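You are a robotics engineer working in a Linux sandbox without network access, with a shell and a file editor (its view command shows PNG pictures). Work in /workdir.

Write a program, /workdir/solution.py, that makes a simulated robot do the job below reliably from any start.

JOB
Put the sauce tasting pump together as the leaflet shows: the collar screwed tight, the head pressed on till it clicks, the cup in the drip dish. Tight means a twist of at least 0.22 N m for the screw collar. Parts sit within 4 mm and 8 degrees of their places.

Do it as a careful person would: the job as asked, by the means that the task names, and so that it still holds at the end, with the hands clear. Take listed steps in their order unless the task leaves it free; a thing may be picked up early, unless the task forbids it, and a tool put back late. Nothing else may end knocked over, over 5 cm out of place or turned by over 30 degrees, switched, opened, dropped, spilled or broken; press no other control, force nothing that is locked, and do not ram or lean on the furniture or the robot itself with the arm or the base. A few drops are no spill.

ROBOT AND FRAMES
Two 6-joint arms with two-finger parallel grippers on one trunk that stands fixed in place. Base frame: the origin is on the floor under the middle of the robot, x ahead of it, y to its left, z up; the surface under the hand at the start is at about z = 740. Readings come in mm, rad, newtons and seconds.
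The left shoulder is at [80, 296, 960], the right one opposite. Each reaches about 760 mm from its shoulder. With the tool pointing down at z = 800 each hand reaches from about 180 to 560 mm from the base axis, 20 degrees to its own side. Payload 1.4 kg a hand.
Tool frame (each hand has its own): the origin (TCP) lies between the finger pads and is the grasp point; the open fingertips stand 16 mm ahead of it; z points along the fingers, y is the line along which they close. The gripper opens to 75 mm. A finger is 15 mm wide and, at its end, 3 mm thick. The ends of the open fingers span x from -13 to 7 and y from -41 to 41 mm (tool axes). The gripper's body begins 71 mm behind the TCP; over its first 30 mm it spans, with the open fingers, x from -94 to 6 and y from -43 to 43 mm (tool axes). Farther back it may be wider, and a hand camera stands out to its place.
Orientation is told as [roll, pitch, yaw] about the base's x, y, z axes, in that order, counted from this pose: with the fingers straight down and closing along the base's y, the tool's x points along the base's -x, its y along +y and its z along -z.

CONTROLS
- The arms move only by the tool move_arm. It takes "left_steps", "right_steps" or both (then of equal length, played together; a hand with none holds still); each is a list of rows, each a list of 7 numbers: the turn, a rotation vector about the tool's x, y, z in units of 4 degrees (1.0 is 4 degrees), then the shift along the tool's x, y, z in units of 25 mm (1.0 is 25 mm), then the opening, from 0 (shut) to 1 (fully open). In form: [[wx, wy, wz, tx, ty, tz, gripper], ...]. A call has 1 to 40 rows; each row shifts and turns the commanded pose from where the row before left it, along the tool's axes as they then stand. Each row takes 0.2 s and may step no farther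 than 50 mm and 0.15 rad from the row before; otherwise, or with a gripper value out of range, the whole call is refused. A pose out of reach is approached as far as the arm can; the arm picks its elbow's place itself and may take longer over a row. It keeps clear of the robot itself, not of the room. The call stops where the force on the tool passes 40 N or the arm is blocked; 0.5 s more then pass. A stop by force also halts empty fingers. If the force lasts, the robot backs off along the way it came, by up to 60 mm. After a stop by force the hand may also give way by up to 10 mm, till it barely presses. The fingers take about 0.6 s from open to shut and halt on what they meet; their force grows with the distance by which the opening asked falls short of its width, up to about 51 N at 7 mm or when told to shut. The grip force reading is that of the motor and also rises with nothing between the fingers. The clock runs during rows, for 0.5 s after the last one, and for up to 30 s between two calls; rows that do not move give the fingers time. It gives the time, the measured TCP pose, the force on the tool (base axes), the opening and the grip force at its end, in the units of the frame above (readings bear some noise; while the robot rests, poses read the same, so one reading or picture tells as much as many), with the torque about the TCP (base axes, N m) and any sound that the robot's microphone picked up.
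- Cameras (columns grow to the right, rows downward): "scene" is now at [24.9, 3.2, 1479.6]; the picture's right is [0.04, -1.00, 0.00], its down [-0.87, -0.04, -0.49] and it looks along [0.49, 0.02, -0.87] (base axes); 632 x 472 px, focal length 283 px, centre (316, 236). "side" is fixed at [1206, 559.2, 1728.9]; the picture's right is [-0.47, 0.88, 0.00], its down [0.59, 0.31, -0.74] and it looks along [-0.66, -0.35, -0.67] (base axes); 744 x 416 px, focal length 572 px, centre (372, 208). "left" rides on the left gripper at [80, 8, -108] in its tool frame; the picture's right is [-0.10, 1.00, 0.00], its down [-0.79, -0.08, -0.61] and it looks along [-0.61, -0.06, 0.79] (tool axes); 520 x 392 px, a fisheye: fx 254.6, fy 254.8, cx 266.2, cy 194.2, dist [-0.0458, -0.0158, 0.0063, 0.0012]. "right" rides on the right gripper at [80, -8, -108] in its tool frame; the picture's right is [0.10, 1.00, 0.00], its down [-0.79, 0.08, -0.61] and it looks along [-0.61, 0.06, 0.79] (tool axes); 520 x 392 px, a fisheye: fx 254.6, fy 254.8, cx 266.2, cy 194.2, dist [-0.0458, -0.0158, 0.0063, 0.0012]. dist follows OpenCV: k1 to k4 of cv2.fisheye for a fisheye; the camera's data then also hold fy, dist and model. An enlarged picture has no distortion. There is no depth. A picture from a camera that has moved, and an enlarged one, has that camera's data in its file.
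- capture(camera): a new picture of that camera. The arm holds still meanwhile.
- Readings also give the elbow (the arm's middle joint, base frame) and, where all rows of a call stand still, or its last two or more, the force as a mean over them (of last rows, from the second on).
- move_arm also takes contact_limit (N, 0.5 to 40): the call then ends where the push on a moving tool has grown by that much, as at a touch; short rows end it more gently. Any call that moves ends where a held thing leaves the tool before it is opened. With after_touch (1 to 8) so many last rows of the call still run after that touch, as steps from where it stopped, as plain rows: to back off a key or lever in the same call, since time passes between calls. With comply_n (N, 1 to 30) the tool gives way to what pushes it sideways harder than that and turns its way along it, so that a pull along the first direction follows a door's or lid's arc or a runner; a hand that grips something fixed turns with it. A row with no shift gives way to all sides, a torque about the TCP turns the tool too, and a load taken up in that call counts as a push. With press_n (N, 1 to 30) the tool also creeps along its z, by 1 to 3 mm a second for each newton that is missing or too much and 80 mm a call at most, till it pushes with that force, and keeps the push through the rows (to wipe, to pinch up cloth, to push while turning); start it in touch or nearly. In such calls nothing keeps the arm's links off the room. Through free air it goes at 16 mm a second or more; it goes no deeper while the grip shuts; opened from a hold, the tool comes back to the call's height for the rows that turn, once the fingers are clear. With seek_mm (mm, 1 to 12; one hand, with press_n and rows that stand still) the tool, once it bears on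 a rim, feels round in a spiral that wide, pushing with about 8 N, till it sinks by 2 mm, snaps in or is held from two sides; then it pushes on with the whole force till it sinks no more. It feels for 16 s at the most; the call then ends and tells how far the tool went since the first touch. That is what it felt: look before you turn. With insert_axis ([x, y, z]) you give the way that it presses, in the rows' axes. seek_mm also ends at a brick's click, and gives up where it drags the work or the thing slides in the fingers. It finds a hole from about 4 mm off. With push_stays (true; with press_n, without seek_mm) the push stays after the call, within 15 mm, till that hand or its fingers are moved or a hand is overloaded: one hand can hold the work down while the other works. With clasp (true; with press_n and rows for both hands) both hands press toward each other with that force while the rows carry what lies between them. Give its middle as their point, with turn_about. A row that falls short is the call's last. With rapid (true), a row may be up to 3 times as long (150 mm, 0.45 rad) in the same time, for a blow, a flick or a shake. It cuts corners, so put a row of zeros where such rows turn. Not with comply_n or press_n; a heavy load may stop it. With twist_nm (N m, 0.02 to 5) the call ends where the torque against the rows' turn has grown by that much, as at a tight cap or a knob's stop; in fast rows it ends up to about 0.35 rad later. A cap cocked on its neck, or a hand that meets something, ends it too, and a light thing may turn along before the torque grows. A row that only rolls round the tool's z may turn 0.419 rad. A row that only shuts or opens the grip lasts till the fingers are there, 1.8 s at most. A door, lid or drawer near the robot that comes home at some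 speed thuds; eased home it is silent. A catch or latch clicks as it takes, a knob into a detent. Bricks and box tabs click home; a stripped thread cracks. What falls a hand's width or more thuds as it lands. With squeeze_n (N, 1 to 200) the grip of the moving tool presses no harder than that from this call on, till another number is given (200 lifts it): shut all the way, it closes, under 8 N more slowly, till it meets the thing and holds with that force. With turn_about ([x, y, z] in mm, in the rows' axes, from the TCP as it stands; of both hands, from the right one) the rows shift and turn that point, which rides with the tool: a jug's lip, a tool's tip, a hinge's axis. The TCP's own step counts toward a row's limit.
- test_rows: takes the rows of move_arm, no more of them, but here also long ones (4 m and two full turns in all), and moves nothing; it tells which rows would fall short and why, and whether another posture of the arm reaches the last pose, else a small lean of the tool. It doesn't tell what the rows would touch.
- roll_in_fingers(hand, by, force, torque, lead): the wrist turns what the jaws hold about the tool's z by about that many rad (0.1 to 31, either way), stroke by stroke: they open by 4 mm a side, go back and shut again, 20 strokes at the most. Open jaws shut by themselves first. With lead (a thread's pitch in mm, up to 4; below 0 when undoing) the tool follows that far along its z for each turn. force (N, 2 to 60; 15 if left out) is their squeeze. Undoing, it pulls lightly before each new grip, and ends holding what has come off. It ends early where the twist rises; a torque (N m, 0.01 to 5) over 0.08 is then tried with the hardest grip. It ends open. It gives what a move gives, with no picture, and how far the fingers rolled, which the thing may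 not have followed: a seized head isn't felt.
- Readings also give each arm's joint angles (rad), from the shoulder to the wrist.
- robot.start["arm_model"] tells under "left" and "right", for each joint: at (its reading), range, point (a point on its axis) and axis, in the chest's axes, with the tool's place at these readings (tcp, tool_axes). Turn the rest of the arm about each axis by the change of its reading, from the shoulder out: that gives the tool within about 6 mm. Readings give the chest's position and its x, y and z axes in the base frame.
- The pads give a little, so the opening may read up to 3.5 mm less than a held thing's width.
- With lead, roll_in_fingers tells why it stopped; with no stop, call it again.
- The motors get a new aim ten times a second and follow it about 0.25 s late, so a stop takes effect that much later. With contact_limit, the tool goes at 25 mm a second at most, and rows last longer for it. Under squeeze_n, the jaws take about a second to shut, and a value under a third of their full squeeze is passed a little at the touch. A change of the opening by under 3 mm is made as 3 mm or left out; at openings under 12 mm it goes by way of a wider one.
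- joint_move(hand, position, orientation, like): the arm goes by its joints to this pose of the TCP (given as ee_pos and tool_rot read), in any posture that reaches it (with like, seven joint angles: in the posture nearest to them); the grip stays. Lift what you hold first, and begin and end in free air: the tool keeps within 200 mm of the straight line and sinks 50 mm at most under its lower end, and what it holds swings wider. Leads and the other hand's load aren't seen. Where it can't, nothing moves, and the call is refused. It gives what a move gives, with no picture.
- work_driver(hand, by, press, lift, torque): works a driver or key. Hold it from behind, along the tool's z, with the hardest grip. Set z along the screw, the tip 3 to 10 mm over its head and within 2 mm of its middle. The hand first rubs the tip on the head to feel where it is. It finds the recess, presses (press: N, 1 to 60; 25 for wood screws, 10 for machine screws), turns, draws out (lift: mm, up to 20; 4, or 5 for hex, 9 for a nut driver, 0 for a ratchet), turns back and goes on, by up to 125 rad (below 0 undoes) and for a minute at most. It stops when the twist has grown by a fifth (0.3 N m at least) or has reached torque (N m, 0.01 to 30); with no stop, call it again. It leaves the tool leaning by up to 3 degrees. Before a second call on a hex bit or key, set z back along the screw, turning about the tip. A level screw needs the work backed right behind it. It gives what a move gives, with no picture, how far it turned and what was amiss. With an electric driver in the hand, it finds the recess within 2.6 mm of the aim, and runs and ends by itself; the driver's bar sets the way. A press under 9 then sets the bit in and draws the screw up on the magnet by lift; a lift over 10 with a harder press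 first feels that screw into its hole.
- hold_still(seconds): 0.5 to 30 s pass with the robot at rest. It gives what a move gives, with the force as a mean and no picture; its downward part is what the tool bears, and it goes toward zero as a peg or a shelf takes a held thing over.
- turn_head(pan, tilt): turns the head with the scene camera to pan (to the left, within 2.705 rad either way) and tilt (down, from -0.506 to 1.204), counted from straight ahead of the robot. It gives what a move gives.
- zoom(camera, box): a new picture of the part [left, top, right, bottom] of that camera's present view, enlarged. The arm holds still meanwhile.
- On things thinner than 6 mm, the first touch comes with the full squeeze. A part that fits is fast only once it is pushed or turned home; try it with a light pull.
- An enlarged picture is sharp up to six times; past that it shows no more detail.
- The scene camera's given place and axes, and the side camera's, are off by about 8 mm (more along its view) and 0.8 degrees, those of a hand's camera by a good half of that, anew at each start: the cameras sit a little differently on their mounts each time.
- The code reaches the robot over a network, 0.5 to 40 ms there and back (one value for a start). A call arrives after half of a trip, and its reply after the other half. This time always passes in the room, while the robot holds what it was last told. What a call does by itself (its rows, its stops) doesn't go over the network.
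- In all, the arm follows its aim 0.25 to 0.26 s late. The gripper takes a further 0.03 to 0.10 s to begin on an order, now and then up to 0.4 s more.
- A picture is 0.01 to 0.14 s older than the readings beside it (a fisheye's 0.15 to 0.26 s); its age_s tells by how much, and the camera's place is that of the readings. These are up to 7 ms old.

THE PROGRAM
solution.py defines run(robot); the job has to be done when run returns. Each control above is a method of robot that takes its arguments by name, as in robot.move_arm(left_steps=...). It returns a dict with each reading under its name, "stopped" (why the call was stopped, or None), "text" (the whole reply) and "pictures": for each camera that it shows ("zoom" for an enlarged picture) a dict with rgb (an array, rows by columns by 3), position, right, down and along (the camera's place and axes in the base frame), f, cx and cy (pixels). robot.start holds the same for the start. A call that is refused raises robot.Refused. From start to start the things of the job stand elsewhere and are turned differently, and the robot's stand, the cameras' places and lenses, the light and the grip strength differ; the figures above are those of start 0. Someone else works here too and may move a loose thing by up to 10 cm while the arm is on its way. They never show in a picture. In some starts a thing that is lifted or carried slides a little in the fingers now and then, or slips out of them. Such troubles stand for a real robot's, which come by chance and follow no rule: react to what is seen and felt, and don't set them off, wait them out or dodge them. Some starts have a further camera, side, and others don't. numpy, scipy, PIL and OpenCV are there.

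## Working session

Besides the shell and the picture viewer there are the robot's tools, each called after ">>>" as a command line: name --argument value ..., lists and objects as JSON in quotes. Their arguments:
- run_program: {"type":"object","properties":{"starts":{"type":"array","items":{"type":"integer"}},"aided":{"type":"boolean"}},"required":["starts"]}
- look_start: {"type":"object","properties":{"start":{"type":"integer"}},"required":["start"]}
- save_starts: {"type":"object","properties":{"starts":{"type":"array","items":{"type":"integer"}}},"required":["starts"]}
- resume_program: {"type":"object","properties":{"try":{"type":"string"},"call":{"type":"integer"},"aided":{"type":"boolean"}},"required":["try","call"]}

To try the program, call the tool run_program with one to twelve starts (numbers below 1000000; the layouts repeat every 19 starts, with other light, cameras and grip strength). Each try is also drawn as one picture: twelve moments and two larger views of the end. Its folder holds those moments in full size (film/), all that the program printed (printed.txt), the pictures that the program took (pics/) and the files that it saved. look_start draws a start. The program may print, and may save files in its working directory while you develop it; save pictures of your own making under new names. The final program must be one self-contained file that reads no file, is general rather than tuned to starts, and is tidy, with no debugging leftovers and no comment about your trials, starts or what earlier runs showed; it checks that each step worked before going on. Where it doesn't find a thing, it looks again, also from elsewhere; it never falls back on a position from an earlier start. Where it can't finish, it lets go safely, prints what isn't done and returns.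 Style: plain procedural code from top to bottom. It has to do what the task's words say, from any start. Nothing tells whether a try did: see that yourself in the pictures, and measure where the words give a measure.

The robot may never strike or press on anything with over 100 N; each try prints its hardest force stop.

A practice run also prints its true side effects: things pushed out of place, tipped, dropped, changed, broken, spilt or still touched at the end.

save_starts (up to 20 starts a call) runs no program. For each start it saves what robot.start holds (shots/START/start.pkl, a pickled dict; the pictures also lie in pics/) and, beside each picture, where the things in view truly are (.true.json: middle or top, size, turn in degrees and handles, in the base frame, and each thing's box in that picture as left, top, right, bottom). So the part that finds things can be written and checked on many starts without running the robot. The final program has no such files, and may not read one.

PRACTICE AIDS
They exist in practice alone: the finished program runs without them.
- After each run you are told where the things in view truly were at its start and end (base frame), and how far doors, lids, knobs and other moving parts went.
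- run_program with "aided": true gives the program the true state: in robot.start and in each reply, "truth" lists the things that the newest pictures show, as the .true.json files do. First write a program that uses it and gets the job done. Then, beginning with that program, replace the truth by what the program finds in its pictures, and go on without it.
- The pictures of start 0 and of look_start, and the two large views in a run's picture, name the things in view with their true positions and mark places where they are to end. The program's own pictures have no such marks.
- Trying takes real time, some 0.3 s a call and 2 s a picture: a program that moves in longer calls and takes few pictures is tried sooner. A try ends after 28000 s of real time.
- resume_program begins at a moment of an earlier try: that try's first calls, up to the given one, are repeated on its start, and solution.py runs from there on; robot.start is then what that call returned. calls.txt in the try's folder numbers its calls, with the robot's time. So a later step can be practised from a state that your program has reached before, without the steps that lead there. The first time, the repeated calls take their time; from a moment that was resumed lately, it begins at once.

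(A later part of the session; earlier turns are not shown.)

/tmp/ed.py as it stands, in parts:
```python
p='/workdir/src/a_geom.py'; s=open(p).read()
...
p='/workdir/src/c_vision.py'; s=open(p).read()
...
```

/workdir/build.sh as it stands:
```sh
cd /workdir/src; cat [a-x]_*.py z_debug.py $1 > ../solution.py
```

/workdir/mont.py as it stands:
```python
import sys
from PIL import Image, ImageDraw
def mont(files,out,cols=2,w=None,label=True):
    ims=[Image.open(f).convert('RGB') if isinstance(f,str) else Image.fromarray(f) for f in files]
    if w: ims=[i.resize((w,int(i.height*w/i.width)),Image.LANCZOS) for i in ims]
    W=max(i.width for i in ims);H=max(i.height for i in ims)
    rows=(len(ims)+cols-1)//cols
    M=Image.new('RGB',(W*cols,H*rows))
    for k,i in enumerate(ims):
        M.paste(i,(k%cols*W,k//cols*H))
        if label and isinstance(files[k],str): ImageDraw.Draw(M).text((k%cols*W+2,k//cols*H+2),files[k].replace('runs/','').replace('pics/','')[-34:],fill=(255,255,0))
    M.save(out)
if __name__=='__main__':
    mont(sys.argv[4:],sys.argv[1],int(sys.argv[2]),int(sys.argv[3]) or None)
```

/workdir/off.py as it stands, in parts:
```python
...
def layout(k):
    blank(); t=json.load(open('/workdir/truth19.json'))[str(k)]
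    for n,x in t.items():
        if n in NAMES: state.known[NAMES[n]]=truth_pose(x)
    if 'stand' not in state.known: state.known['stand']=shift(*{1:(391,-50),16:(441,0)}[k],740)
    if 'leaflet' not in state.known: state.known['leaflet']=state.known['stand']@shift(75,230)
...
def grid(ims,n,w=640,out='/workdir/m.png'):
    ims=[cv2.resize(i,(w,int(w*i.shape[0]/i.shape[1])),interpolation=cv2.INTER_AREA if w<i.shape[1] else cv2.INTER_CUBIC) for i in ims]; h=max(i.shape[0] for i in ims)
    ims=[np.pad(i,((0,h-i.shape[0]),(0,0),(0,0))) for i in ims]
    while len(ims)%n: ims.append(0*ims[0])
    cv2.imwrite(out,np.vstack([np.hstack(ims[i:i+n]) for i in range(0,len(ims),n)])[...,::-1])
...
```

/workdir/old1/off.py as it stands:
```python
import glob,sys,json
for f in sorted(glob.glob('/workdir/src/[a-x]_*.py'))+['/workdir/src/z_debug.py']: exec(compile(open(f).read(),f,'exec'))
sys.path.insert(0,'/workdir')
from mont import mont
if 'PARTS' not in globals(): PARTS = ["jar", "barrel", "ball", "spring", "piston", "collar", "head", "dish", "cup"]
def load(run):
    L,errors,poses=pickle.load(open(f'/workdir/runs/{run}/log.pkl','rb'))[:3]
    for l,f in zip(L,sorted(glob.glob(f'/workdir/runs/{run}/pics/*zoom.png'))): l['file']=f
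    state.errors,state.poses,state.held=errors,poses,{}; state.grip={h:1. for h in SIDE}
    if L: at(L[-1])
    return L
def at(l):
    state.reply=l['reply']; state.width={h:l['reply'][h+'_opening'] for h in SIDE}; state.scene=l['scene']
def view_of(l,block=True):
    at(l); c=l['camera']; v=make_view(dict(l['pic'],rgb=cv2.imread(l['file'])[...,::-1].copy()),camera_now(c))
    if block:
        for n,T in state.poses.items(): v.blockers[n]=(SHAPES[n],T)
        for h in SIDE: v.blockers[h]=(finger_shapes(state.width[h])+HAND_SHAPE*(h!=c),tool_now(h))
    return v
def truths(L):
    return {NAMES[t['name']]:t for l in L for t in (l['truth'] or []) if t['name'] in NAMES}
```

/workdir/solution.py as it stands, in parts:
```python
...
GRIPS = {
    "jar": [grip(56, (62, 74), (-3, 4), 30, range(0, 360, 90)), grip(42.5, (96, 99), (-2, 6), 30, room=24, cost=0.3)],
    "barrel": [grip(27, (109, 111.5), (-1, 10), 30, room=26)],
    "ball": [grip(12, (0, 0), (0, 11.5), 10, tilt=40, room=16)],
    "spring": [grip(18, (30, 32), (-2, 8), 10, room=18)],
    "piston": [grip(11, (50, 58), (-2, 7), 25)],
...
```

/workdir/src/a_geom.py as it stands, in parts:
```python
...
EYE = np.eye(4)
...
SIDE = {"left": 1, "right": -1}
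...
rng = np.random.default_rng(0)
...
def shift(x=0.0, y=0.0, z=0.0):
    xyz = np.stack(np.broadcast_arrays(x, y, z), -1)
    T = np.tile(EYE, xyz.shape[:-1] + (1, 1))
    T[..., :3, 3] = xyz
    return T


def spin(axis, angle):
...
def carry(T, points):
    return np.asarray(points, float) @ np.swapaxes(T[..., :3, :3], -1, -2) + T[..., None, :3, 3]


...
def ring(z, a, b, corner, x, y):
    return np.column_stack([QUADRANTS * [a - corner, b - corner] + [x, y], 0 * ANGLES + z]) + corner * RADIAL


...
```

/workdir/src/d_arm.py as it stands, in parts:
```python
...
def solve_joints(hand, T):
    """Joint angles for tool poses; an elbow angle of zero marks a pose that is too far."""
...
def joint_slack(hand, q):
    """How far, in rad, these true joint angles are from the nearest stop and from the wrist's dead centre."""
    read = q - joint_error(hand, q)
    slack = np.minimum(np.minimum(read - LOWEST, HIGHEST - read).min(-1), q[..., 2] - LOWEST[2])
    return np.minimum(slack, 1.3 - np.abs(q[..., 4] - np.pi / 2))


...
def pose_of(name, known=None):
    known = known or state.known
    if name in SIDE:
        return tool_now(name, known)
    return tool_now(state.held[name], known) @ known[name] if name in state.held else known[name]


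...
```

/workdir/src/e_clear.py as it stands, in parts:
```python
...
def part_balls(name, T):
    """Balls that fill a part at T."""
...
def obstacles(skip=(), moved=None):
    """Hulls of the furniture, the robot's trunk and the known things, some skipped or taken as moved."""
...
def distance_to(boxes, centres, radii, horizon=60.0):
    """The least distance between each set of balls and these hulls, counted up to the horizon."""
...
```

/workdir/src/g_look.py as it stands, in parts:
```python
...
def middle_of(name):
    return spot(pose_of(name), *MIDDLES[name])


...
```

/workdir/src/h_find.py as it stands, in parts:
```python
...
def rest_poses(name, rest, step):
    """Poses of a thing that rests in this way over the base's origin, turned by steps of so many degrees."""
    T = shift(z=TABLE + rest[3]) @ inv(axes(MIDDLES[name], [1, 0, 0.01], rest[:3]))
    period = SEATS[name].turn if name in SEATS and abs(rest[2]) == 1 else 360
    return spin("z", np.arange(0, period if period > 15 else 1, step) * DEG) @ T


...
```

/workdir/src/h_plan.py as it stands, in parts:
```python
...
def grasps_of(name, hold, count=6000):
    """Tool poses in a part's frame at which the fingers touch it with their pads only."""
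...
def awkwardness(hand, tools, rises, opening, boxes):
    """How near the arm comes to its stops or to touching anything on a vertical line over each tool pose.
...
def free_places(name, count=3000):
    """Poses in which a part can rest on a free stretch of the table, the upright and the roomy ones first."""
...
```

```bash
    "piston": seat("barrel", shift(z=93), 19, slack=5, lean=9),
    "collar": seat("jar", shift(z=102.7), 65),
    "head": seat("piston", shift(z=53.5), 14, turn=360, lean=6),
    "dish": seat("stand", shift(-73.4, 0, 9.5) @ spin("z", 90 * DEG), 5, turn=180, slack=2.2, lean=3),
    "cup": seat("dish", shift(z=3.2), 13),
}
HOVER, LIFT, RELEASE = 16.0, 70.0, 9.0


def grip(width, heights, pad, squeeze, azimuths=range(360), slide=0.0, walls=(0,), tilt=125, room=20, cost=0.0):
    """A way to hold a part where it is this wide.

    The pads' point (x, z) goes to a height on its axis or on a wall so far off it, and may slide along flat sides.
    """
    return Record(width=width, heights=heights, pad=(pad[0], 0, pad[1]), squeeze=squeeze, azimuths=list(azimuths),
                  slide=slide, walls=walls, tilt=tilt, opening=min(width + room, 75), cost=cost, grasps=None)


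GRIPS = {
    "jar": [grip(56, (62, 74), (-3, 4), 30, range(0, 360, 90)), grip(42.5, (96, 99), (-2, 6), 30, room=24, cost=0.3)],
    "barrel": [grip(27, (109, 111.5), (-1, 10), 30, room=26), grip(26.2, (66, 80), (-1, 9), 30, room=26)],
    "ball": [grip(12, (0, 0), (0, 11.5), 10, tilt=40, room=16)],
    "spring": [grip(18, (30, 32), (-2, 8), 10, room=18), grip(18, (27, 31), (0, 11), 10, room=18, cost=0.2)],
    "piston": [grip(11, (50, 58), (-2, 7), 25), grip(11, (32, 45), (0, 12), 25, cost=0.2)],
    "collar": [grip(51.4, (11, 13), (-3, 8), 30)],
    "head": [grip(38, (28, 28), (-2, 8), 40)],
    "dish": [grip(52, (13, 15), (-0.5, 11.5), 15, (0, 180), 17), grip(60, (13, 15), (-0.5, 11.5), 15, (90, 270), 14),
             grip(2, (12, 13), (-0.5, 11.5), 15, (0, 180), 12, (-24.7, 24.7), cost=0.15),
             grip(2, (12, 13), (-0.5, 11.5), 15, (90, 270), 9, (-28.7, 28.7), cost=0.15)],
    "cup": [grip(44, (33, 35), (-2, 8), 4)],
}


def seat_of(name):
    """A part's pose when it is fitted; the head's spout points to the dish."""
    T = pose_of(SEATS[name].on) @ SEATS[name].at
    return axes(spot(T), -pose_of("stand")[:3, 0], UP) if name == "head" else T


def turned_copies(name, T):
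    """The poses of a part that serve as well as T."""
    copies = T @ spin("z", np.arange(0, 360, SEATS[name].turn) * DEG)
    return copies @ spin("y", rng.uniform(-0.6, 0.6, len(copies))) if name == "ball" else copies


def release_poses(name):
    return turned_copies(name, shift(z=SEATS[name].fall) @ seat_of(name))


def grasps_of(name, hold, count=6000):
    """Tool poses in a part's frame at which the fingers touch it with their pads only."""
    if hold.grasps is None:
        slides, tilts = rng.uniform(-1, 1, (2, count))
        grasps = (shift(z=rng.uniform(*hold.heights, count)) @ spin("z", rng.choice(hold.azimuths, count) * DEG)
                  @ shift(slides * hold.slide, rng.choice(hold.walls, count)) @ spin("y", tilts * hold.tilt * DEG)
                  @ DOWN @ inv(shift(*hold.pad)))
        balls = hand_balls(hold.width + 6)
        hold.grasps = grasps[distance_to(HULLS[name], carry(grasps, balls[:, :3]), balls[:, 3], 5.0) > 2.3]
    return hold.grasps


def awkwardness(hand, tools, rises, opening, boxes):
    """How near the arm comes to its stops or to touching anything on a vertical line over each tool pose.

    Zero is ideal; from 1 on it will not do.
    """
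    q, balls = solve_joints(hand, shift(z=np.array(rises))[:, None] @ tools), hand_balls(opening)
    balls[:, 3] += np.clip(-balls[:, 2] / 15, 0, 6)
    cost = np.exp((0.045 - joint_slack(hand, q).min(0)) / 0.08) + (tools[:, 2, 1] / 0.25) ** 2
    good = np.flatnonzero(cost < 1.6)
    good = good[np.argsort(cost[good] > 1, kind="stable")]
    cost[good[300:]], good = 9, good[:300]
    cost[good] += np.exp((0.5 - clearance(hand, q[:, good], balls, boxes, PARKED).min(0)) / 3)
    return cost


def drawbacks(name, hand, start, grasps):
    """Counts against grasps whose camera would see the part end on, and against those like one that failed."""
    cost = 0.5 * np.exp((unit(spot(grasps @ CAMERA[hand]) - MIDDLES[name])[:, 2] - 1) / 0.06)
    for failed_name, failed_hand, failed in state.failed:
        if (failed_name, failed_hand) == (name, hand):
            cost += 0.7 * (((start @ grasps)[:, :3, :3] * failed[:3, :3]).sum((1, 2)) > 2.6)
    return cost


def best_carry(name, start, goals, entry):
    """The easiest way to take a part from a pose to one of these goals: a hand, a grasp and the goal; or None."""
    best, least, first = None, np.inf, 5 if name == "ball" else 0
    for hold in GRIPS[name]:
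        for hand in SIDE:
            grasps = grasps_of(name, hold)
            grasps = grasps[joint_slack(hand, solve_joints(hand, start @ grasps)) > 0.045]
            grasps = grasps[np.abs((start @ grasps)[:, 2, 1]) < 0.25]
            grasps = grasps[(joint_slack(hand, solve_joints(hand, goals[:, None] @ grasps)) > 0.045).any(0)]
            picking = awkwardness(hand, start @ grasps, (first, 12, 30, LIFT), hold.opening, obstacles(moved={name: start}))
            costs = np.where(picking < 1, picking + hold.cost + drawbacks(name, hand, start, grasps), np.inf)
            for k in np.argsort(costs)[:120]:
                if costs[k] < least:
                    rises = (0, entry / 2, entry + HOVER)
                    placing = awkwardness(hand, goals @ grasps[k], rises, hold.width + RELEASE, obstacles([name]))
                    if placing.min() < 1 and costs[k] + placing.min() < least:
                        least = costs[k] + placing.min()
                        best = Record(hand=hand, hold=hold, grasp=grasps[k], goal=goals[placing.argmin()], cost=least)
    return best


def free_places(name, count=3000):
    """Poses in which a part can rest on a free stretch of the table, the upright and the roomy ones first."""
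    points = carry(pose_of("stand"), rng.uniform([-150, -330, 0], [40, 330, 0], (count, 3))) * [1, 1, 0]
    room = distance_to(obstacles([name]), (points + (TABLE + 10) * UP)[:, None], np.array([size_of(name)]), 50.0)
    rests = np.vstack([rng.choice(rest_poses(name, rest, 5), count) for rest in RESTS[name] if rest[2] != -1])
    rests = spin("z", rng.uniform(0, 2 * np.pi, count)) @ rng.choice(rests, count)
    order = np.argsort(np.abs(points[:, 0] - 370) / 10 + rng.normal(0, 8, count) - room - 10 * rests[:, 2, 2])
    return (shift(*points.T) @ rests)[order[room[order] > 15]]


def plan_carry(name):
    """A carry straight to the part's seat, or else to a place on the table from which there is one."""
    plan = best_carry(name, pose_of(name), release_poses(name), SEATS[name].entry)
    if plan:
        return plan, True
    options = []
    for place in free_places(name)[:80]:
        first = best_carry(name, pose_of(name), turned_copies(name, place), 15)
        if first:
            second = best_carry(name, place, release_poses(name), SEATS[name].entry)
            options.append((first.cost + (second.cost if second else 10), first))
        if sum(cost < 10 for cost, _ in options) > 3:
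            break
    if not options:
        raise Trouble(f"no hand can get at the {name}")
    return min(options, key=lambda option: option[0])[1], False


'''
open('src/h_plan.py','w').write(s)

open('src/i_hand.py','w').write('''# ---------------------------------------------------------------- taking and setting down

def nudge_allowance(name, across):
    """How a standing thing may have been shifted and turned since it was seen."""
    return spread(across / 7, across / 2, across, across / 7, middle_of(name) - spot(pose_of(name)))


def slip_allowance(name):
    """How a held part may have slid in the fingers since it was seen."""
    root = lever(spot(state.known[name]) - [0, 0, 8]) * [1 * DEG, 4 * DEG, 2 * DEG, 2, 0.5, 2]
    return root @ root.T


def still_held(name):
    """Whether the fingers are still apart and their camera sees the part between them."""
    hand = state.held[name]
    if state.width[hand] < state.hold.width - 6:
        return False
    view = photograph(hand, middle_of(name), size_of(name) + 15)
    return recognise(view, name, slip_allowance(name)) or recognise(view, name, 9 * slip_allowance(name))


def close_on(name, plan):
    """Closes the fingers on a part by the planned grasp, looking at it on the way down."""
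    hand, state.hold = plan.hand, plan.hold
    set_fingers(hand, plan.hold.opening)
    travel(OTHER[hand], PARKED)
    travel(hand, solve_joints(hand, shift(z=LIFT) @ pose_of(name) @ plan.grasp))
    for height in (LIFT, 35, 14):
        reach(hand, shift(z=height) @ pose_of(name) @ plan.grasp, 1.0)
        view = photograph(hand, middle_of(name), size_of(name) + 10 + height / 3)
        if recognise(view, name, nudge_allowance(name, height / 20)) is False:
            if name not in state.fitted:
                forget(name)
            raise Trouble(f"the {name} is not where it was")
    reach(hand, shift(z=12) @ pose_of(name) @ plan.grasp)
    missing = lower(hand, pose_of(name) @ plan.grasp)
    note("take: missing", missing, "lag", lag(hand)[3:])
    if missing > 4:
        raise Trouble(f"the fingers do not get down to the {name}")
    recognise(photograph(hand, middle_of(name), size_of(name) + 10), name)
    set_fingers(hand, 0, plan.hold.squeeze)
    note("width", state.width[hand], "force", state.reply[hand + "_grip_force"])
    if abs(state.width[hand] - plan.hold.width + 1) > 4:
        raise Trouble(f"the fingers missed the {name}")
    held = inv(tool_now(hand)) @ pose_of(name)
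    note("grasp off", motion_between(EYE, held @ plan.grasp) / ([DEG] * 3 + [1] * 3))
    state.held[name] = hand
    assume(name, shift(y=-spot(held @ plan.grasp)[1]) @ held, np.zeros((6, 6)))
    loosen(name, slip_allowance(name) + spread(1.5, 1.5, 0.3, 0.3, [0, 0, 8] - spot(held)))


def over_seat(name):
    return name in state.known and norm((middle_of(name) - spot(seat_of(name), *MIDDLES[name]))[:2]) < 25


def lift_clear(name):
    """Lifts a held part clear of the table, or of its seat."""
    to_hover = seat_of(name)[2, 3] + SEATS[name].fall + SEATS[name].entry + HOVER - pose_of(name)[2, 3]
    rise(state.held[name], max(to_hover if over_seat(name) else TABLE + LIFT + 20 - middle_of(name)[2], 5))


def let_go(name):
    hand, T = state.held[name], pose_of(name)
    relax(hand)
    set_fingers(hand, max(state.width[hand] + RELEASE, 14))
    forget(name)
    assume(name, T, spread(2, 2, 2, 2, T[:3, :3] @ MIDDLES[name]))
    withdraw(hand, 50)


def easiest_goal(name, goals, entry):
    """The one of these poses to which the hand can bring its part most easily as it holds it now."""
    hand = state.held[name]
    costs = awkwardness(hand, goals @ inv(state.known[name]), (0, entry / 2, entry + HOVER),
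                        state.width[hand] + RELEASE, obstacles())
    note("goal cost", costs.min())
    if costs.min() > 2.2:
        raise Trouble(f"the {name} lies badly in the fingers")
    return goals[costs.argmin()]


def set_down(name, places):
    """Puts a held part on the table at one of these places."""
    hand, goal = state.held[name], easiest_goal(name, places, 15)
    travel(hand, solve_joints(hand, shift(z=30) @ goal @ inv(state.known[name])))
    if not still_held(name):
        raise Trouble(f"the {name} slipped away")
    reach(hand, shift(z=9) @ goal @ inv(state.known[name]))
    lower(hand, shift(z=-4) @ goal @ inv(state.known[name]))
    let_go(name)
    state.finder[name] = "scene"
    if not recognise(photograph(hand, middle_of(name), size_of(name) + 25), name, nudge_allowance(name, 4)):
        forget(name)


def fetch(name):
    """Gets a part into a hand that can fit it, by way of another place on the table if need be."""
    for _ in range(4):
        if over_seat(name):
            park()
        else:
            check_table(name)
        plan, direct = plan_carry(name)
        note("plan", plan.hand, direct, plan.cost, plan.hold.width, np.degrees(np.arccos(-(pose_of(name) @ plan.grasp)[2, 2])))
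        state.failed.append((name, plan.hand, pose_of(name) @ plan.grasp))
        close_on(name, plan)
        lift_clear(name)
        if not still_held(name):
            raise Trouble(f"the {name} slipped away")
        if direct:
            return
        set_down(name, turned_copies(name, plan.goal))
    raise Trouble(f"the {name} cannot be turned to suit its seat")


# ---------------------------------------------------------------- fitting

def watch(name, cameras, point):
    """Measures by sight how a held part stands to the thing that it goes onto."""
    base, seen = SEATS[name].on, set()
    for camera in cameras:
        view = photograph(camera, point, 70)
        for thing, allowance in ((base, nudge_allowance(base, 0.5)), (name, slip_allowance(name))):
            if thing in seen:
                recognise(view, thing)
            elif recognise(view, thing, allowance) or recognise(view, thing, 16 * allowance):
                seen.add(thing)
    return len(seen) == 2


def tool_over_seat(name, turn, height):
    """The tool's pose that holds a part so high over its place of release; the collar starts over the piston's stem."""
    T = shift(z=SEATS[name].fall + height) @ seat_of(name) @ turn
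    if name == "collar" and height > 20:
        T[:2, 3] = spot(pose_of("piston"), z=66)[:2]
    return T @ inv(state.known[name])


def post_observer(name, turn, point):
    """Brings the free hand's camera to where it sees a point from the side. Returns the cameras that look on."""
    hand = state.held[name]
    own = unit((point - spot(camera_now(hand))) * [1, 1, 0])
    directions = carry(spin("z", np.radians([55, 90, 125, -55, -90, -125])), [own - 0.5 * UP])[:, 0]
    coming = [solve_joints(hand, tool_over_seat(name, turn, h)) for h in (SEATS[name].entry / 2, -25 * (name == "head"))]
    with suppress(NoWay):
        look_from(OTHER[hand], point, directions, 170, 20, coming)
        return hand, OTHER[hand]
    return hand, "scene"


def press_head():
    """Pushes the head straight down till it clicks; the soft arm pushes the harder the farther its aim is ahead."""
    hand, clicks = state.held["head"], state.clicks
    set_fingers(hand, 0)
    start = tool_now(hand)
    while state.clicks == clicks and -lag(hand)[5] < 120 and state.reply[hand + "_contact_force"][2] < 36:
        motion, trail = 0.9 * way_to(hand, shift(z=tool_now(hand)[2, 3] - start[2, 3]) @ start), lag(hand)
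        shove(hand, motion + 5 * (trail / -trail[5] if -trail[5] > 14 else np.r_[0, 0, 0, -UP]))
    note("press", lag(hand)[3:], state.reply[hand + "_contact_force"], state.clicks - clicks)
    for _ in range(8):
        if norm(lag(hand)[3:]) > 5:
            shove(hand, -0.6 * lag(hand))
    if state.clicks == clicks:
        raise Trouble("the head does not click")


def fit_part(name):
    """Brings a held part over its seat, lines it up by sight, lowers it till it bears and lets go."""
    hand, place = state.held[name], SEATS[name]
    turn = inv(shift(z=place.fall) @ seat_of(name)) @ easiest_goal(name, release_poses(name), place.entry)
    travel(OTHER[hand], PARKED)
    travel(hand, solve_joints(hand, tool_over_seat(name, turn, place.entry + HOVER)))
    if not still_held(name):
        raise Trouble(f"the {name} slipped away")
    mouth = spot(seat_of(name)) + (place.fall + place.entry) * UP
    cameras = post_observer(name, turn, mouth + 10 * UP)
    for height in (HOVER, 7, 5, 5, 5):
        reach(hand, tool_over_seat(name, turn, place.entry + height), 0.5)
        if not watch(name, cameras, mouth + 10 * UP):
            raise Trouble(f"the {name} cannot be lined up with the {place.on}")
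        off = motion_between(pose_of(name), tool_over_seat(name, turn, place.entry + height) @ state.known[name])
        note("off", off / ([DEG] * 3 + [1] * 3))
        if height < HOVER and norm(off[3:5]) < 0.7 and norm(off[:3]) < 2 * DEG:
            break
    reach(hand, tool_over_seat(name, turn, place.entry + 4), 0.4)
    if name != "collar" or lower(hand, tool_over_seat(name, turn, 25)) < 1:
        lower(hand, tool_over_seat(name, turn, 0 if place.fall else -5))
    note("fit: lag", lag(hand)[3:])
    watch(name, cameras, mouth if place.fall or name == "head" else mouth - 0.3 * place.entry * UP)
    off = motion_between(shift(z=place.fall) @ seat_of(name) @ turn, pose_of(name))
    note("fit: off", off / ([DEG] * 3 + [1] * 3))
    if off[5] > {"head": 14, "ball": 6, "spring": 10}.get(name, place.slack + 1) or norm(off[3:5]) > 4:
        raise Trouble(f"the {name} is stuck short of its seat")
    if name == "head":
        press_head()
    let_go(name)


def inspect(name):
    """Looks at a fitted part and at what it sits on from two sides, or down the barrel. Returns whether it is there."""
    base, sightings, sunk = SEATS[name].on, 0, SEATS[name].fall > 0
    loosen(base, nudge_allowance(base, 3 if sunk else 0.7))
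    for attempt, hand in enumerate([*SIDE] * 2):
        point = spot(pose_of(base), z=105) if sunk or name == "barrel" else middle_of(name)
        direction = (0, 0, -1) if sunk else (0.7 - 0.25 * attempt * (attempt > 1), -0.7 * SIDE[hand], -0.7)
        with suppress(NoWay):
            if sunk:
                travel(OTHER[hand], PARKED)
            look_from(hand, point, [direction], 150 if sunk else 190)
            view = photograph(hand, point, 35 if sunk else 85)
            recognise(view, base)
            if sunk:
                assume(name, seat_of(name), spread(2, 30, 1.2, 1.5))
            sightings += bool(recognise(view, name) or (not sunk and recognise(view, name, spread(5, 5, 4, 8))))
        if sightings == 2 - sunk:
            break
    return sightings > 0


def is_seated(name):
    if not inspect(name):
        forget(name)
        return False
    off = inv(seat_of(name)) @ pose_of(name)
    note("in seat", motion_between(EYE, off) / ([DEG] * 3 + [1] * 3))
    return (abs(spot(off, *MIDDLES[name])[2] - MIDDLES[name][2]) < SEATS[name].slack and norm(spot(off)[:2]) < 7
            and off[2, 2] > np.cos(SEATS[name].lean))


def misplacement(name):
    """The level shift, and for the head the turn, that would bring a fitted part to the very middle of its seat."""
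    height = 100 if name == "barrel" else 0
    gap = (spot(seat_of(name), z=height) - spot(pose_of(name), z=height)) * [1, 1, 0]
    if name == "head":
        return np.r_[0, 0, motion_between(pose_of(name), seat_of(name))[2], 0, 0, 0]
    return np.r_[0, 0, 0, gap]


def straighten(name):
    """Slides the barrel or the cup to the middle of its seat, or turns the head's spout to the dish."""
    limit = {"barrel": 1.2, "cup": 2.0, "head": 1.0}[name]
    for attempt in range(4):
        loosen(name, nudge_allowance(name, 2))
        if not inspect(name):
            raise Trouble(f"the {name} is no longer in its place")
        off = misplacement(name)
        note("misplaced", name, off / ([DEG] * 3 + [1] * 3))
        if norm(off[3:]) + abs(off[2]) / (4 * DEG) < limit * (1 + 0.25 * attempt):
            return
        plan = best_carry(name, pose_of(name), nudged(pose_of(name), off)[None], 0)
        if not plan:
            raise Trouble(f"no hand can set the {name} straight")
        close_on(name, plan)
        for _ in range(2):
            reach(plan.hand, nudged(pose_of(name), misplacement(name)) @ inv(state.known[name]), 0.4)
            watch(name, [plan.hand], spot(tool_now(plan.hand), z=10))
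        let_go(name)
    raise Trouble(f"the {name} does not stay straight")


''')

s=open('src/j_screw.py').read()
s=s.replace("the collar and the head","screwing the collar down").replace("thread_left() > 3.3","thread_left() > 4.5")
s=s.replace('''        if not recognise(view, "collar", spread(0.3, 0.1, 0.7, 1.2)):''','''        recognise(view, "jar", spread(0.2, 1, 0.5, 0.05))
        if not recognise(view, "collar", spread(0.3, 0.1, 0.7, 1.2)):''').replace('middle_of("collar"), 50)','spot(pose_of("collar")), 60)')
s=s.replace('''def screw_collar():
    hand, grasps = best_stroke()''','''def screw_collar():
    """Turns the collar down stroke by stroke till it is tight."""
    hand, grasps = best_stroke()''')
s=s.replace('''        if tight:
            return withdraw(hand, 50)
''','''        if tight:
            withdraw(hand, 50)
            for name in ("jar", "barrel", "piston", "collar"):
                loosen(name, nudge_allowance(name, 1.5))
            if not inspect("collar") or thread_left() > 3:
                raise Trouble("the collar binds before it is down")
            note("thread left", thread_left())
            return
''')
open('src/j_screw.py','w').write(s)

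open('src/k_job.py','w').write('''# ---------------------------------------------------------------- the job

def recover():
    """After a mishap: takes the push out of the arms, lifts a part that is still held, and frees the empty hands."""
    for name, hand in list(state.held.items()):
        with suppress(Trouble):
            relax(hand)
            if name in state.fitted:
                let_go(name)
            elif still_held(name):
                lift_clear(name)
            else:
                fell_on_seat = over_seat(name)
                forget(name)
                if fell_on_seat:
                    assume(name, seat_of(name), spread(3, 3, 3, 5))
    for hand in SIDE:
        if hand not in state.held.values():
            with suppress(Trouble):
                relax(hand)
                if state.grip[hand] == 0:
                    set_fingers(hand, max(state.width[hand] + RELEASE, 14))
                if norm(joints_now(hand) - PARKED) > 0.2:
                    withdraw(hand, 50)


def insist(step, *arguments, tries=3):
    """Carries out a step, and again after a mishap."""
    for tries_left in reversed(range(tries)):
        try:
            return step(*arguments)
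        except Trouble as trouble:
            note("TROUBLE", trouble)
            if not tries_left:
                raise
            recover()


def install(name):
    """Gets a part from wherever it is into its seat, and sees that it sits there."""
    state.tries += 1
    if name in state.held and state.tries % 3 == 0:
        set_down(name, np.vstack([turned_copies(name, place) for place in free_places(name)[:400]]))
    if name in state.held or not (over_seat(name) and is_seated(name)):
        if name not in state.held:
            fetch(name)
        fit_part(name)
        if not is_seated(name):
            raise Trouble(f"the {name} does not sit right")
    state.fitted.append(name)
    state.tries = 0
    if name in ("jar", "barrel", "dish", "cup"):
        settle_upright(name, seat_of(name)[2, 3])


def begin(robot):
    state.robot, state.lenses = robot, robot.start["pictures"]
    state.known, state.doubt = {}, np.zeros((SLOTS["leaflet"][-1] + 1,) * 2)
    state.joints, state.width, state.aim, state.grip = {}, {}, {}, {hand: 1.0 for hand in SIDE}
    state.held, state.finder, state.fitted, state.failed, state.clicks, state.tries = {}, {}, [], [], 0, 0
    for hand in SIDE:
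        assume(hand, ERROR_MEANS.copy(), np.diag(ERROR_SIZES ** 2))
    take_reply(robot.start)


STEPS = [("the look round", survey),
         ("the jar in the stand", install, "jar"),
         ("the barrel in the jar", install, "barrel"),
         ("the ball in the barrel", install, "ball"),
         ("the spring in the barrel", install, "spring"),
         ("the barrel in the middle of the jar", straighten, "barrel"),
         ("the piston in the barrel", install, "piston"),
         ("the barrel in the middle under the collar", straighten, "barrel"),
         ("the collar on the jar", install, "collar"),
         ("the collar screwed tight", screw_collar),
         ("the head clicked on", install, "head"),
         ("the dish in its frame", install, "dish"),
         ("the cup in the dish", install, "cup"),
         ("the spout over the cup", straighten, "head"),
         ("the cup in the middle of the dish", straighten, "cup")]


''')

s=open('src/z_debug.py').read()
a=s.index('def begin('); b=s.index('MARKS=[]')
s=s[:a]+s[b:]
a=s.index('def aided_survey'); b=s.index('def against_truth')
s=s[:a]+s[b:]
s=s.replace('''    if VERBOSE: print(f"      #''','''    if VERBOSE: out(f"      #''').replace('''def note(*a): print("   ",*[''','''OUT=[]
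def out(*a): OUT.append(" ".join(map(str,a)))
def note(*a):
    if a[0] in("TROUBLE","gone"): print("   ",state.robot.calls if hasattr(state,"robot") else "",*a)
    out("   ",*[''')
s=s.replace('''    print(f"== {label} at''','''    out(f"== {label} at''').replace('''print("   !!", self.calls, name, r.get("stopped"), [l for l in r["text"].split("\\n") if "reach" in l or "sound" in l])''','''out("   !!", self.calls, name, r.get("stopped"), [l for l in r["text"].split("\\n") if "reach" in l or "heard" in l])''').replace('"sound" in r["text"]','"heard" in r["text"]')
s=s.replace('''pickle.dump(LOG, open("log.pkl", "wb"));''','''open("out.txt","w").write("\\n".join(OUT)+"\\n"); pickle.dump(LOG, open("log.pkl", "wb"));''')
s=s.replace('''if k not in("robot","reply","lenses")}''','''if k not in("robot","reply","lenses","hold")}; d["hold"]=Record(width=getattr(state,"hold",Record(width=0)).width)''')
s=s.replace('print("   off truth:"','out("   off truth:"').replace('print("resumed"','out("resumed"')
open('src/z_debug.py','w').write(s)
open('src/y_dev.py','w').write('''def run(robot):
    robot=Spy(robot); first=0; t0=time.time(); k=0
    try:
        if robot.start["t"]>0: first=int(resume(robot).split()[0])
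        else: begin(robot)
        for k,(label,step,*arguments) in list(enumerate(STEPS))[first:]:
            mark(f"{k} {label}")
            insist(step,*arguments,tries=8 if step is install else 3)
            if k==0: against_truth()
            elif arguments: out("    truth",{n:(t["centre"],t["tilt"],t["yaw"]) for n,t in robot.truth.items() if n in(arguments[0],SEATS[arguments[0]].on)})
            save()
        park(); print("ALL DONE")
    except Exception: print("FAILED at",STEPS[k][0],traceback.format_exc().split("\\n")[-2]); out(traceback.format_exc())
    mark("99 end"); save(); print("calls",robot.calls,"pics",len(LOG),"real",round(time.time()-t0),"cpu",round(time.process_time()))
''')
s=open('off.py').read()
s=s.replace("state.aim={}\n","state.aim={}; state.finder={}; state.fitted=[]; state.failed=[]; state.clicks=0; state.tries=0\n",1)
open('off.py','w').write(s)
E
cat > /tmp/plan19.py <<'E'
exec(open('/workdir/off.py').read())
for k in range(int(sys.argv[1]),19,2):
    layout(k); o=[]; t0=time.time()
    for n in SEATS:
        if n not in state.known: continue
        if len(sys.argv)<3 or n in sys.argv:
            try:
                b,d=plan_carry(n); st=state.known[n]
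                tilt=lambda T:int(np.degrees(np.arccos(-T[2,2]))*np.sign(-T[2,0]))
                o.append(f"{n[:4]} {'' if d else 'VIA '}{b.hand[0]}{b.hold.width:.0f} {b.cost:.2f} {tilt(st@b.grasp)}/{tilt(b.goal@b.grasp)}")
            except Trouble: o.append(n+' NONE')
        state.known[n]=seat_of(n)
    print(k,'|'.join(o),round(time.time()-t0))
E
(python3 /tmp/plan19.py 0 > /tmp/o1 2>&1 & python3 /tmp/plan19.py 1 > /tmp/o2 2>&1; wait); sort -n /tmp/o1 /tmp/o2
```

```text
0 jar r56 0.07 36/36|barr l27 0.34 2/83|ball l12 0.60 12/14|spri l18 0.27 22/22|pist l11 0.04 35/35|coll r51 0.94 37/37|head r38 0.04 40/40|dish l2 0.79 0/0|cup l44 0.52 56/56 15
1 jar r56 0.07 34/34|barr l27 0.36 2/83|ball r12 0.50 4/3|spri l18 0.28 13/13|pist l11 0.04 56/56|coll r51 0.50 -7/-7|head l38 0.42 27/27|dish r2 0.81 0/0|cup r44 0.86 54/54 13
2 jar r56 0.07 34/34|barr l27 0.48 1/83|ball l12 0.53 6/5|spri l18 0.21 10/10|pist l11 0.04 52/52|coll r51 0.67 -16/-16|head l38 0.18 -13/-13|dish r2 1.01 -7/-7|cup l44 0.52 56/56 13
3 jar l56 0.07 38/38|barr l27 0.53 -6/78|ball l12 0.52 8/3|spri l18 0.21 8/8|pist l11 0.04 24/24|coll l51 0.57 -10/-10|head l38 0.04 31/31|dish r2 0.82 0/0|cup l44 0.66 55/55 13
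4 jar r56 0.07 28/28|barr l27 1.71 30/-53|ball r12 0.71 23/23|spri r18 0.24 14/14|pist r11 0.04 56/56|coll r51 0.61 13/13|head r38 0.06 35/35|dish r2 0.81 0/0|cup r44 0.67 54/54 12
5 jar r56 0.07 34/34|barr l27 0.72 7/82|ball l12 0.66 19/19|spri r18 0.27 22/22|pist l11 0.04 33/33|coll r51 0.43 -2/-2|head r38 0.04 35/35|dish r2 0.98 -8/-8|cup r44 1.05 54/54 11
6 jar r56 0.07 38/38|barr VIA r26 0.43 2/11|ball r12 0.55 -3/-3|spri l18 0.27 22/22|pist l11 0.04 56/56|coll r51 0.54 12/12|head l38 0.05 42/42|dish r60 0.69 49/49|cup l44 0.42 56/56 14
7 jar l56 0.07 34/34|barr VIA l26 0.30 29/29|ball l12 0.49 -1/-1|spri l18 0.24 13/13|pist l11 0.04 29/29|coll r51 0.74 23/23|head l38 0.05 39/39|dish l60 0.64 48/48|cup r44 0.53 55/55 14
8 jar r56 0.07 34/34|barr VIA r26 0.10 -7/-12|ball r12 0.73 23/23|spri r18 0.24 14/14|pist r11 0.04 56/56|coll r51 0.54 14/14|head l38 0.04 40/40|dish r2 0.81 0/0|cup l44 0.43 56/56 15
9 jar r56 0.07 41/41|barr l27 0.68 22/-53|ball l12 0.67 11/11|spri l18 0.24 14/14|pist l11 0.04 57/57|coll l51 0.63 -16/-16|head l38 0.43 -15/-15|dish l2 0.82 0/0|cup l44 0.50 55/55 14
10 jar r56 0.07 25/25|barr l27 0.75 28/-52|ball l12 0.64 13/12|spri r18 0.22 12/12|pist r11 0.04 58/58|coll r51 0.81 25/25|head l38 0.35 -16/-16|dish r2 0.81 0/0|cup l44 0.60 56/56 11
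11 jar r56 0.07 38/38|barrel NONE|ball r12 1.01 38/37|spri l18 0.28 22/22|pist r11 0.04 57/57|coll r51 0.76 22/22|head l38 0.99 -18/-18|dish l60 0.69 49/49|cup l44 0.43 56/56 18
12 jar r56 0.07 28/28|barrel NONE|ball r12 1.14 37/37|spri r18 0.22 10/10|pist l11 0.04 48/48|coll r51 0.50 9/9|head l38 0.07 51/51|dish r60 0.70 49/49|cup r44 0.86 54/54 17
13 jar r42 0.59 4/4|barr l27 0.60 1/83|ball r12 0.69 -9/-2|spri l18 0.23 10/10|pist r11 0.04 35/35|coll r51 0.60 -11/-11|head l38 0.04 32/32|dish r2 0.81 0/0|cup l44 0.50 57/57 11
14 jar r56 0.07 40/40|barr l27 0.78 27/-53|ball r12 0.59 8/13|spri r18 0.26 16/16|pist r11 0.04 57/57|coll r51 0.66 21/21|head l38 0.10 43/43|dish r2 0.79 0/0|cup r44 0.63 54/54 11
15 jar r56 0.07 32/32|barr l27 1.07 27/-53|ball l12 0.73 11/11|spri l18 0.25 14/14|pist l11 0.04 56/56|coll r51 0.65 15/15|head l38 0.33 -24/-24|dish r2 0.81 0/0|cup l44 0.46 56/56 11
16 jar l56 0.07 38/38|barr l27 0.32 7/83|ball l12 0.59 15/12|spri l18 0.25 14/14|pist l11 0.73 -11/83|coll r51 0.61 15/15|head NONE|dish r60 0.70 49/49|cup l44 0.42 56/56 24
17 jar l56 0.07 37/37|barr VIA l26 0.37 -29/-30|spri l18 0.23 12/12|pist r11 0.04 55/55|coll r51 0.67 21/21|head l38 0.05 24/24|dish r60 0.72 49/49|cup l44 0.56 56/56 14
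18 jar r56 0.07 34/34|barr l27 0.41 1/83|spri l18 0.23 10/10|pist r11 0.04 58/58|coll r51 0.67 21/21|head r38 0.05 38/38|dish VIA r52 0.13 22/22|cup r44 0.52 57/57 28
```

```bash
cd /workdir; cat >> off.py <<'E'
def topmap(c,r=170,S=1.5,extra=()):
    im=np.full((int(2*r*S),int(2*r*S),3),255,np.uint8)
    px=lambda p:np.stack([(c[1]+r-p[...,1])*S,(c[0]+r-p[...,0])*S],-1).astype(np.int32)
    for T,half,corner in obstacles():
        P=carry(T,np.vstack([ring(z,*half[:2],corner,0,0)[::4] for z in(-half[2],half[2])]))
        cv2.polylines(im,[cv2.convexHull(px(P))],True,(int(min(255,(P[:,2].max()-740)*3)),0,0),1)
    for b in extra: cv2.circle(im,tuple(px(b[:3]).tolist()),int(b[3]*S),(0,160,0),1)
    return im
E
cat > /tmp/a.py <<'E'
exec(open('/workdir/off.py').read())
ims=[]
for k,n in((11,'barrel'),(12,'barrel'),(16,'head')):
    layout(k); ims.append(topmap(middle_of(n))); st=pose_of(n)
    for hold in GRIPS[n]:
      for op in (hold.opening,hold.width+12):
        for hand in SIDE:
            g=grasps_of(n,hold); g=g[(joint_slack(hand,solve_joints(hand,st@g))>.045)&(np.abs((st@g)[:,2,1])<.25)]
            if len(g): print(k,hold.width,op,hand,len(g),awkwardness(hand,st@g,(0,12,30,70),op,obstacles()).min().round(2))
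grid(ims,3,510)
E
python3 /tmp/a.py
```

```text
11 27 53 left 12 19.57
11 27 39 left 12 28.81
11 26.2 52.2 left 75 0.13
11 26.2 38.2 left 75 0.16
12 27 53 left 83 1.82
12 27 53 right 101 1.81
12 27 39 left 83 0.36
12 27 39 right 101 0.36
12 26.2 52.2 left 130 0.18
12 26.2 52.2 right 1 116.53
12 26.2 38.2 left 130 0.18
12 26.2 38.2 right 1 116.53
16 38 58 left 1098 1.95
16 38 50 left 1098 1.95
```

View /workdir/m.png

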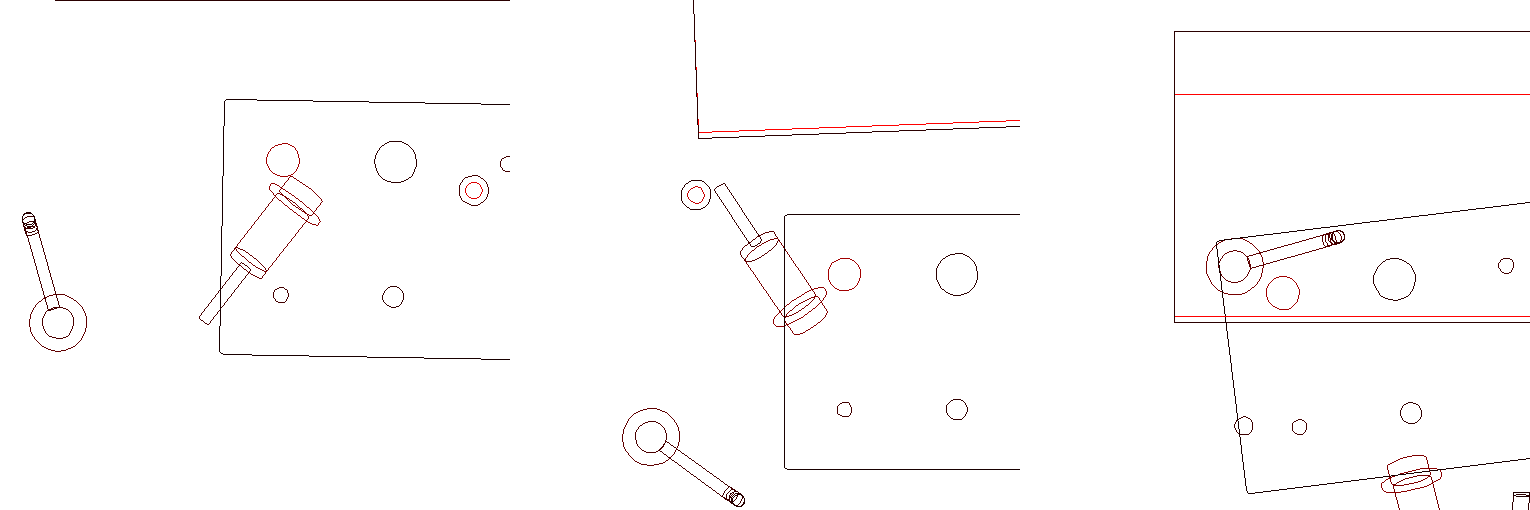

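```bash
cd /workdir; python3 - <<'E'
s=open('src/h_plan.py').read()
a=s.index('def free_places'); b=s.index('def plan_carry')
s=s[:a]+'''def free_places(name, count=3000):
    """Poses in which a part can rest on a free stretch of the table, the upright and the roomy ones first."""
    x, y, _ = carry(pose_of("stand"), rng.uniform([-170, -380, 0], [60, 380, 0], (count, 3))).T
    rests = np.array([rest_poses(name, rest, 360)[0] for rest in RESTS[name] if rest[2] != -1])
    places = shift(x, y) @ spin("z", rng.uniform(0, 2 * np.pi, count)) @ rng.choice(rests, count)
    balls = part_balls(name, EYE)
    room = distance_to(obstacles([name]), carry(places, balls[:, :3]), balls[:, 3], 45.0)
    order = np.argsort(np.abs(x - 370) / 10 + rng.normal(0, 8, count) - room - 10 * places[:, 2, 2])
    return places[order[room[order] > 12]]


'''+s[b:]
open('src/h_plan.py','w').write(s)
s=open('off.py').read()
s=s.replace("16:(441,0)}","16:(541,0)}")
open('off.py','w').write(s)
E
(python3 /tmp/plan19.py 0 barrel head > /tmp/o1 2>&1 & python3 /tmp/plan19.py 1 barrel head > /tmp/o2 2>&1; wait); sort -n /tmp/o1 /tmp/o2 | grep -E "VIA|NONE|Error"; sh build.sh y_dev.py; python3 -c "import solution"
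```

```text
4 barr VIA l27 0.52 35/33|head r38 0.06 33/33 6
6 barr VIA r26 0.42 2/11|head l38 0.05 43/43 6
8 barr VIA r26 0.07 -2/-7|head l38 0.04 38/38 4
11 barr VIA l26 1.28 38/40|head l38 1.02 -17/-17 9
12 barrel NONE|head l38 0.10 48/48 6
17 barr VIA l26 0.13 -2/-3|head l38 0.05 24/24 3
```

>>> run_program --starts '[0,2]' --aided true

```text
start 0: the program ran to its end; ended at 695 s after 520 calls; force stops 0; side effects: none; picture: runs/026_start0/film.png
truly, at the start (base frame, mm): square pump jar middle [346.0, -279.0, 792.0], turned 164.0 degrees; pump barrel middle [432.0, 206.0, 761.0], turned 148.0 degrees; valve ball middle [296.0, 395.0, 746.0], turned 151.0 degrees; pump spring middle [536.0, 251.0, 758.0], turned 106.0 degrees; pump piston middle [346.0, 345.0, 781.0], turned -146.0 degrees; drip dish middle [320.0, 47.0, 748.0], turned 77.0 degrees; tasting cup middle [528.0, -211.0, 758.0], turned -43.0 degrees; screw collar middle [654.0, -68.0, 754.0], turned -55.0 degrees; pump head middle [322.0, 196.0, 762.0], turned -109.0 degrees; drying board middle [420.0, 295.0, 767.0], turned -90.0 degrees; pump stand middle [458.0, 50.0, 760.0], turned -90.0 degrees; pump leaflet middle [668.0, 262.0, 873.0], turned -91.0 degrees
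truly, at the end (base frame, mm): square pump jar middle [490.0, 51.0, 802.0], turned 90.0 degrees; pump barrel middle [488.0, 53.0, 813.0], turned -89.0 degrees; valve ball middle [488.0, 53.0, 815.0], turned -93.0 degrees; pump spring middle [536.0, 251.0, 758.0], turned 106.0 degrees; pump piston middle [346.0, 345.0, 781.0], turned -146.0 degrees; drip dish middle [320.0, 47.0, 748.0], turned 77.0 degrees; tasting cup middle [528.0, -211.0, 758.0], turned -43.0 degrees; screw collar middle [654.0, -68.0, 754.0], turned -55.0 degrees; pump head middle [322.0, 196.0, 762.0], turned -109.0 degrees; drying board middle [420.0, 295.0, 767.0], turned -90.0 degrees; pump leaflet middle [668.0, 262.0, 873.0], turned -91.0 degrees
    437 TROUBLE the ball does not sit right
    470 TROUBLE the ball is not where it was
    490 TROUBLE no hand can get at the ball
    496 TROUBLE no hand can get at the ball
    502 TROUBLE no hand can get at the ball
    508 TROUBLE no hand can get at the ball
    514 TROUBLE no hand can get at the ball
    520 TROUBLE no hand can get at the ball
FAILED at the ball in the barrel <run_path>.Trouble: no hand can get at the ball
calls 520 pics 144 real 522 cpu 259

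start 2: the program ran to its end; ended at 747 s after 601 calls; force stops 0; side effects: none; picture: runs/026_start2/film.png
truly, at the start (base frame, mm): square pump jar middle [520.0, -61.0, 792.0], turned -114.0 degrees; pump barrel middle [410.0, 337.0, 753.0], turned -166.0 degrees; valve ball middle [249.0, 118.0, 746.0], turned -176.0 degrees; pump spring middle [209.0, 487.0, 758.0], turned -11.0 degrees; pump piston middle [244.0, -49.0, 773.0], turned 104.0 degrees; drip dish middle [233.0, -149.0, 748.0], turned 48.0 degrees; tasting cup middle [458.0, -203.0, 758.0], turned 176.0 degrees; screw collar middle [218.0, -265.0, 754.0], turned 87.0 degrees; pump head middle [401.0, 166.0, 756.0], turned 92.0 degrees; pump stand middle [358.0, 50.0, 760.0], turned -90.0 degrees; drying board middle [250.0, 277.0, 767.0], turned -98.0 degrees; pump leaflet middle [564.0, 290.0, 873.0], turned -90.0 degrees
truly, at the end (base frame, mm): square pump jar middle [391.0, 49.0, 802.0], turned 180.0 degrees; pump barrel middle [394.0, 47.0, 813.0], turned -171.0 degrees; valve ball middle [394.0, 47.0, 815.0], turned -117.0 degrees; pump spring middle [209.0, 487.0, 758.0], turned -11.0 degrees; pump piston middle [244.0, -49.0, 773.0], turned 104.0 degrees; drip dish middle [233.0, -149.0, 748.0], turned 48.0 degrees; tasting cup middle [458.0, -203.0, 758.0], turned 176.0 degrees; screw collar middle [218.0, -265.0, 754.0], turned 87.0 degrees; pump head middle [401.0, 166.0, 756.0], turned 92.0 degrees; drying board middle [250.0, 277.0, 767.0], turned -98.0 degrees; pump leaflet middle [566.0, 290.0, 873.0], turned -90.0 degrees
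    303 TROUBLE the barrel is stuck short of its seat
    508 TROUBLE the ball does not sit right
    557 TROUBLE no hand can get at the ball
    564 TROUBLE no hand can get at the ball
    572 TROUBLE no hand can get at the ball
    579 TROUBLE no hand can get at the ball
    586 TROUBLE no hand can get at the ball
    594 TROUBLE no hand can get at the ball
    601 TROUBLE no hand can get at the ball
FAILED at the ball in the barrel <run_path>.Trouble: no hand can get at the ball
calls 601 pics 157 real 496 cpu 219
```

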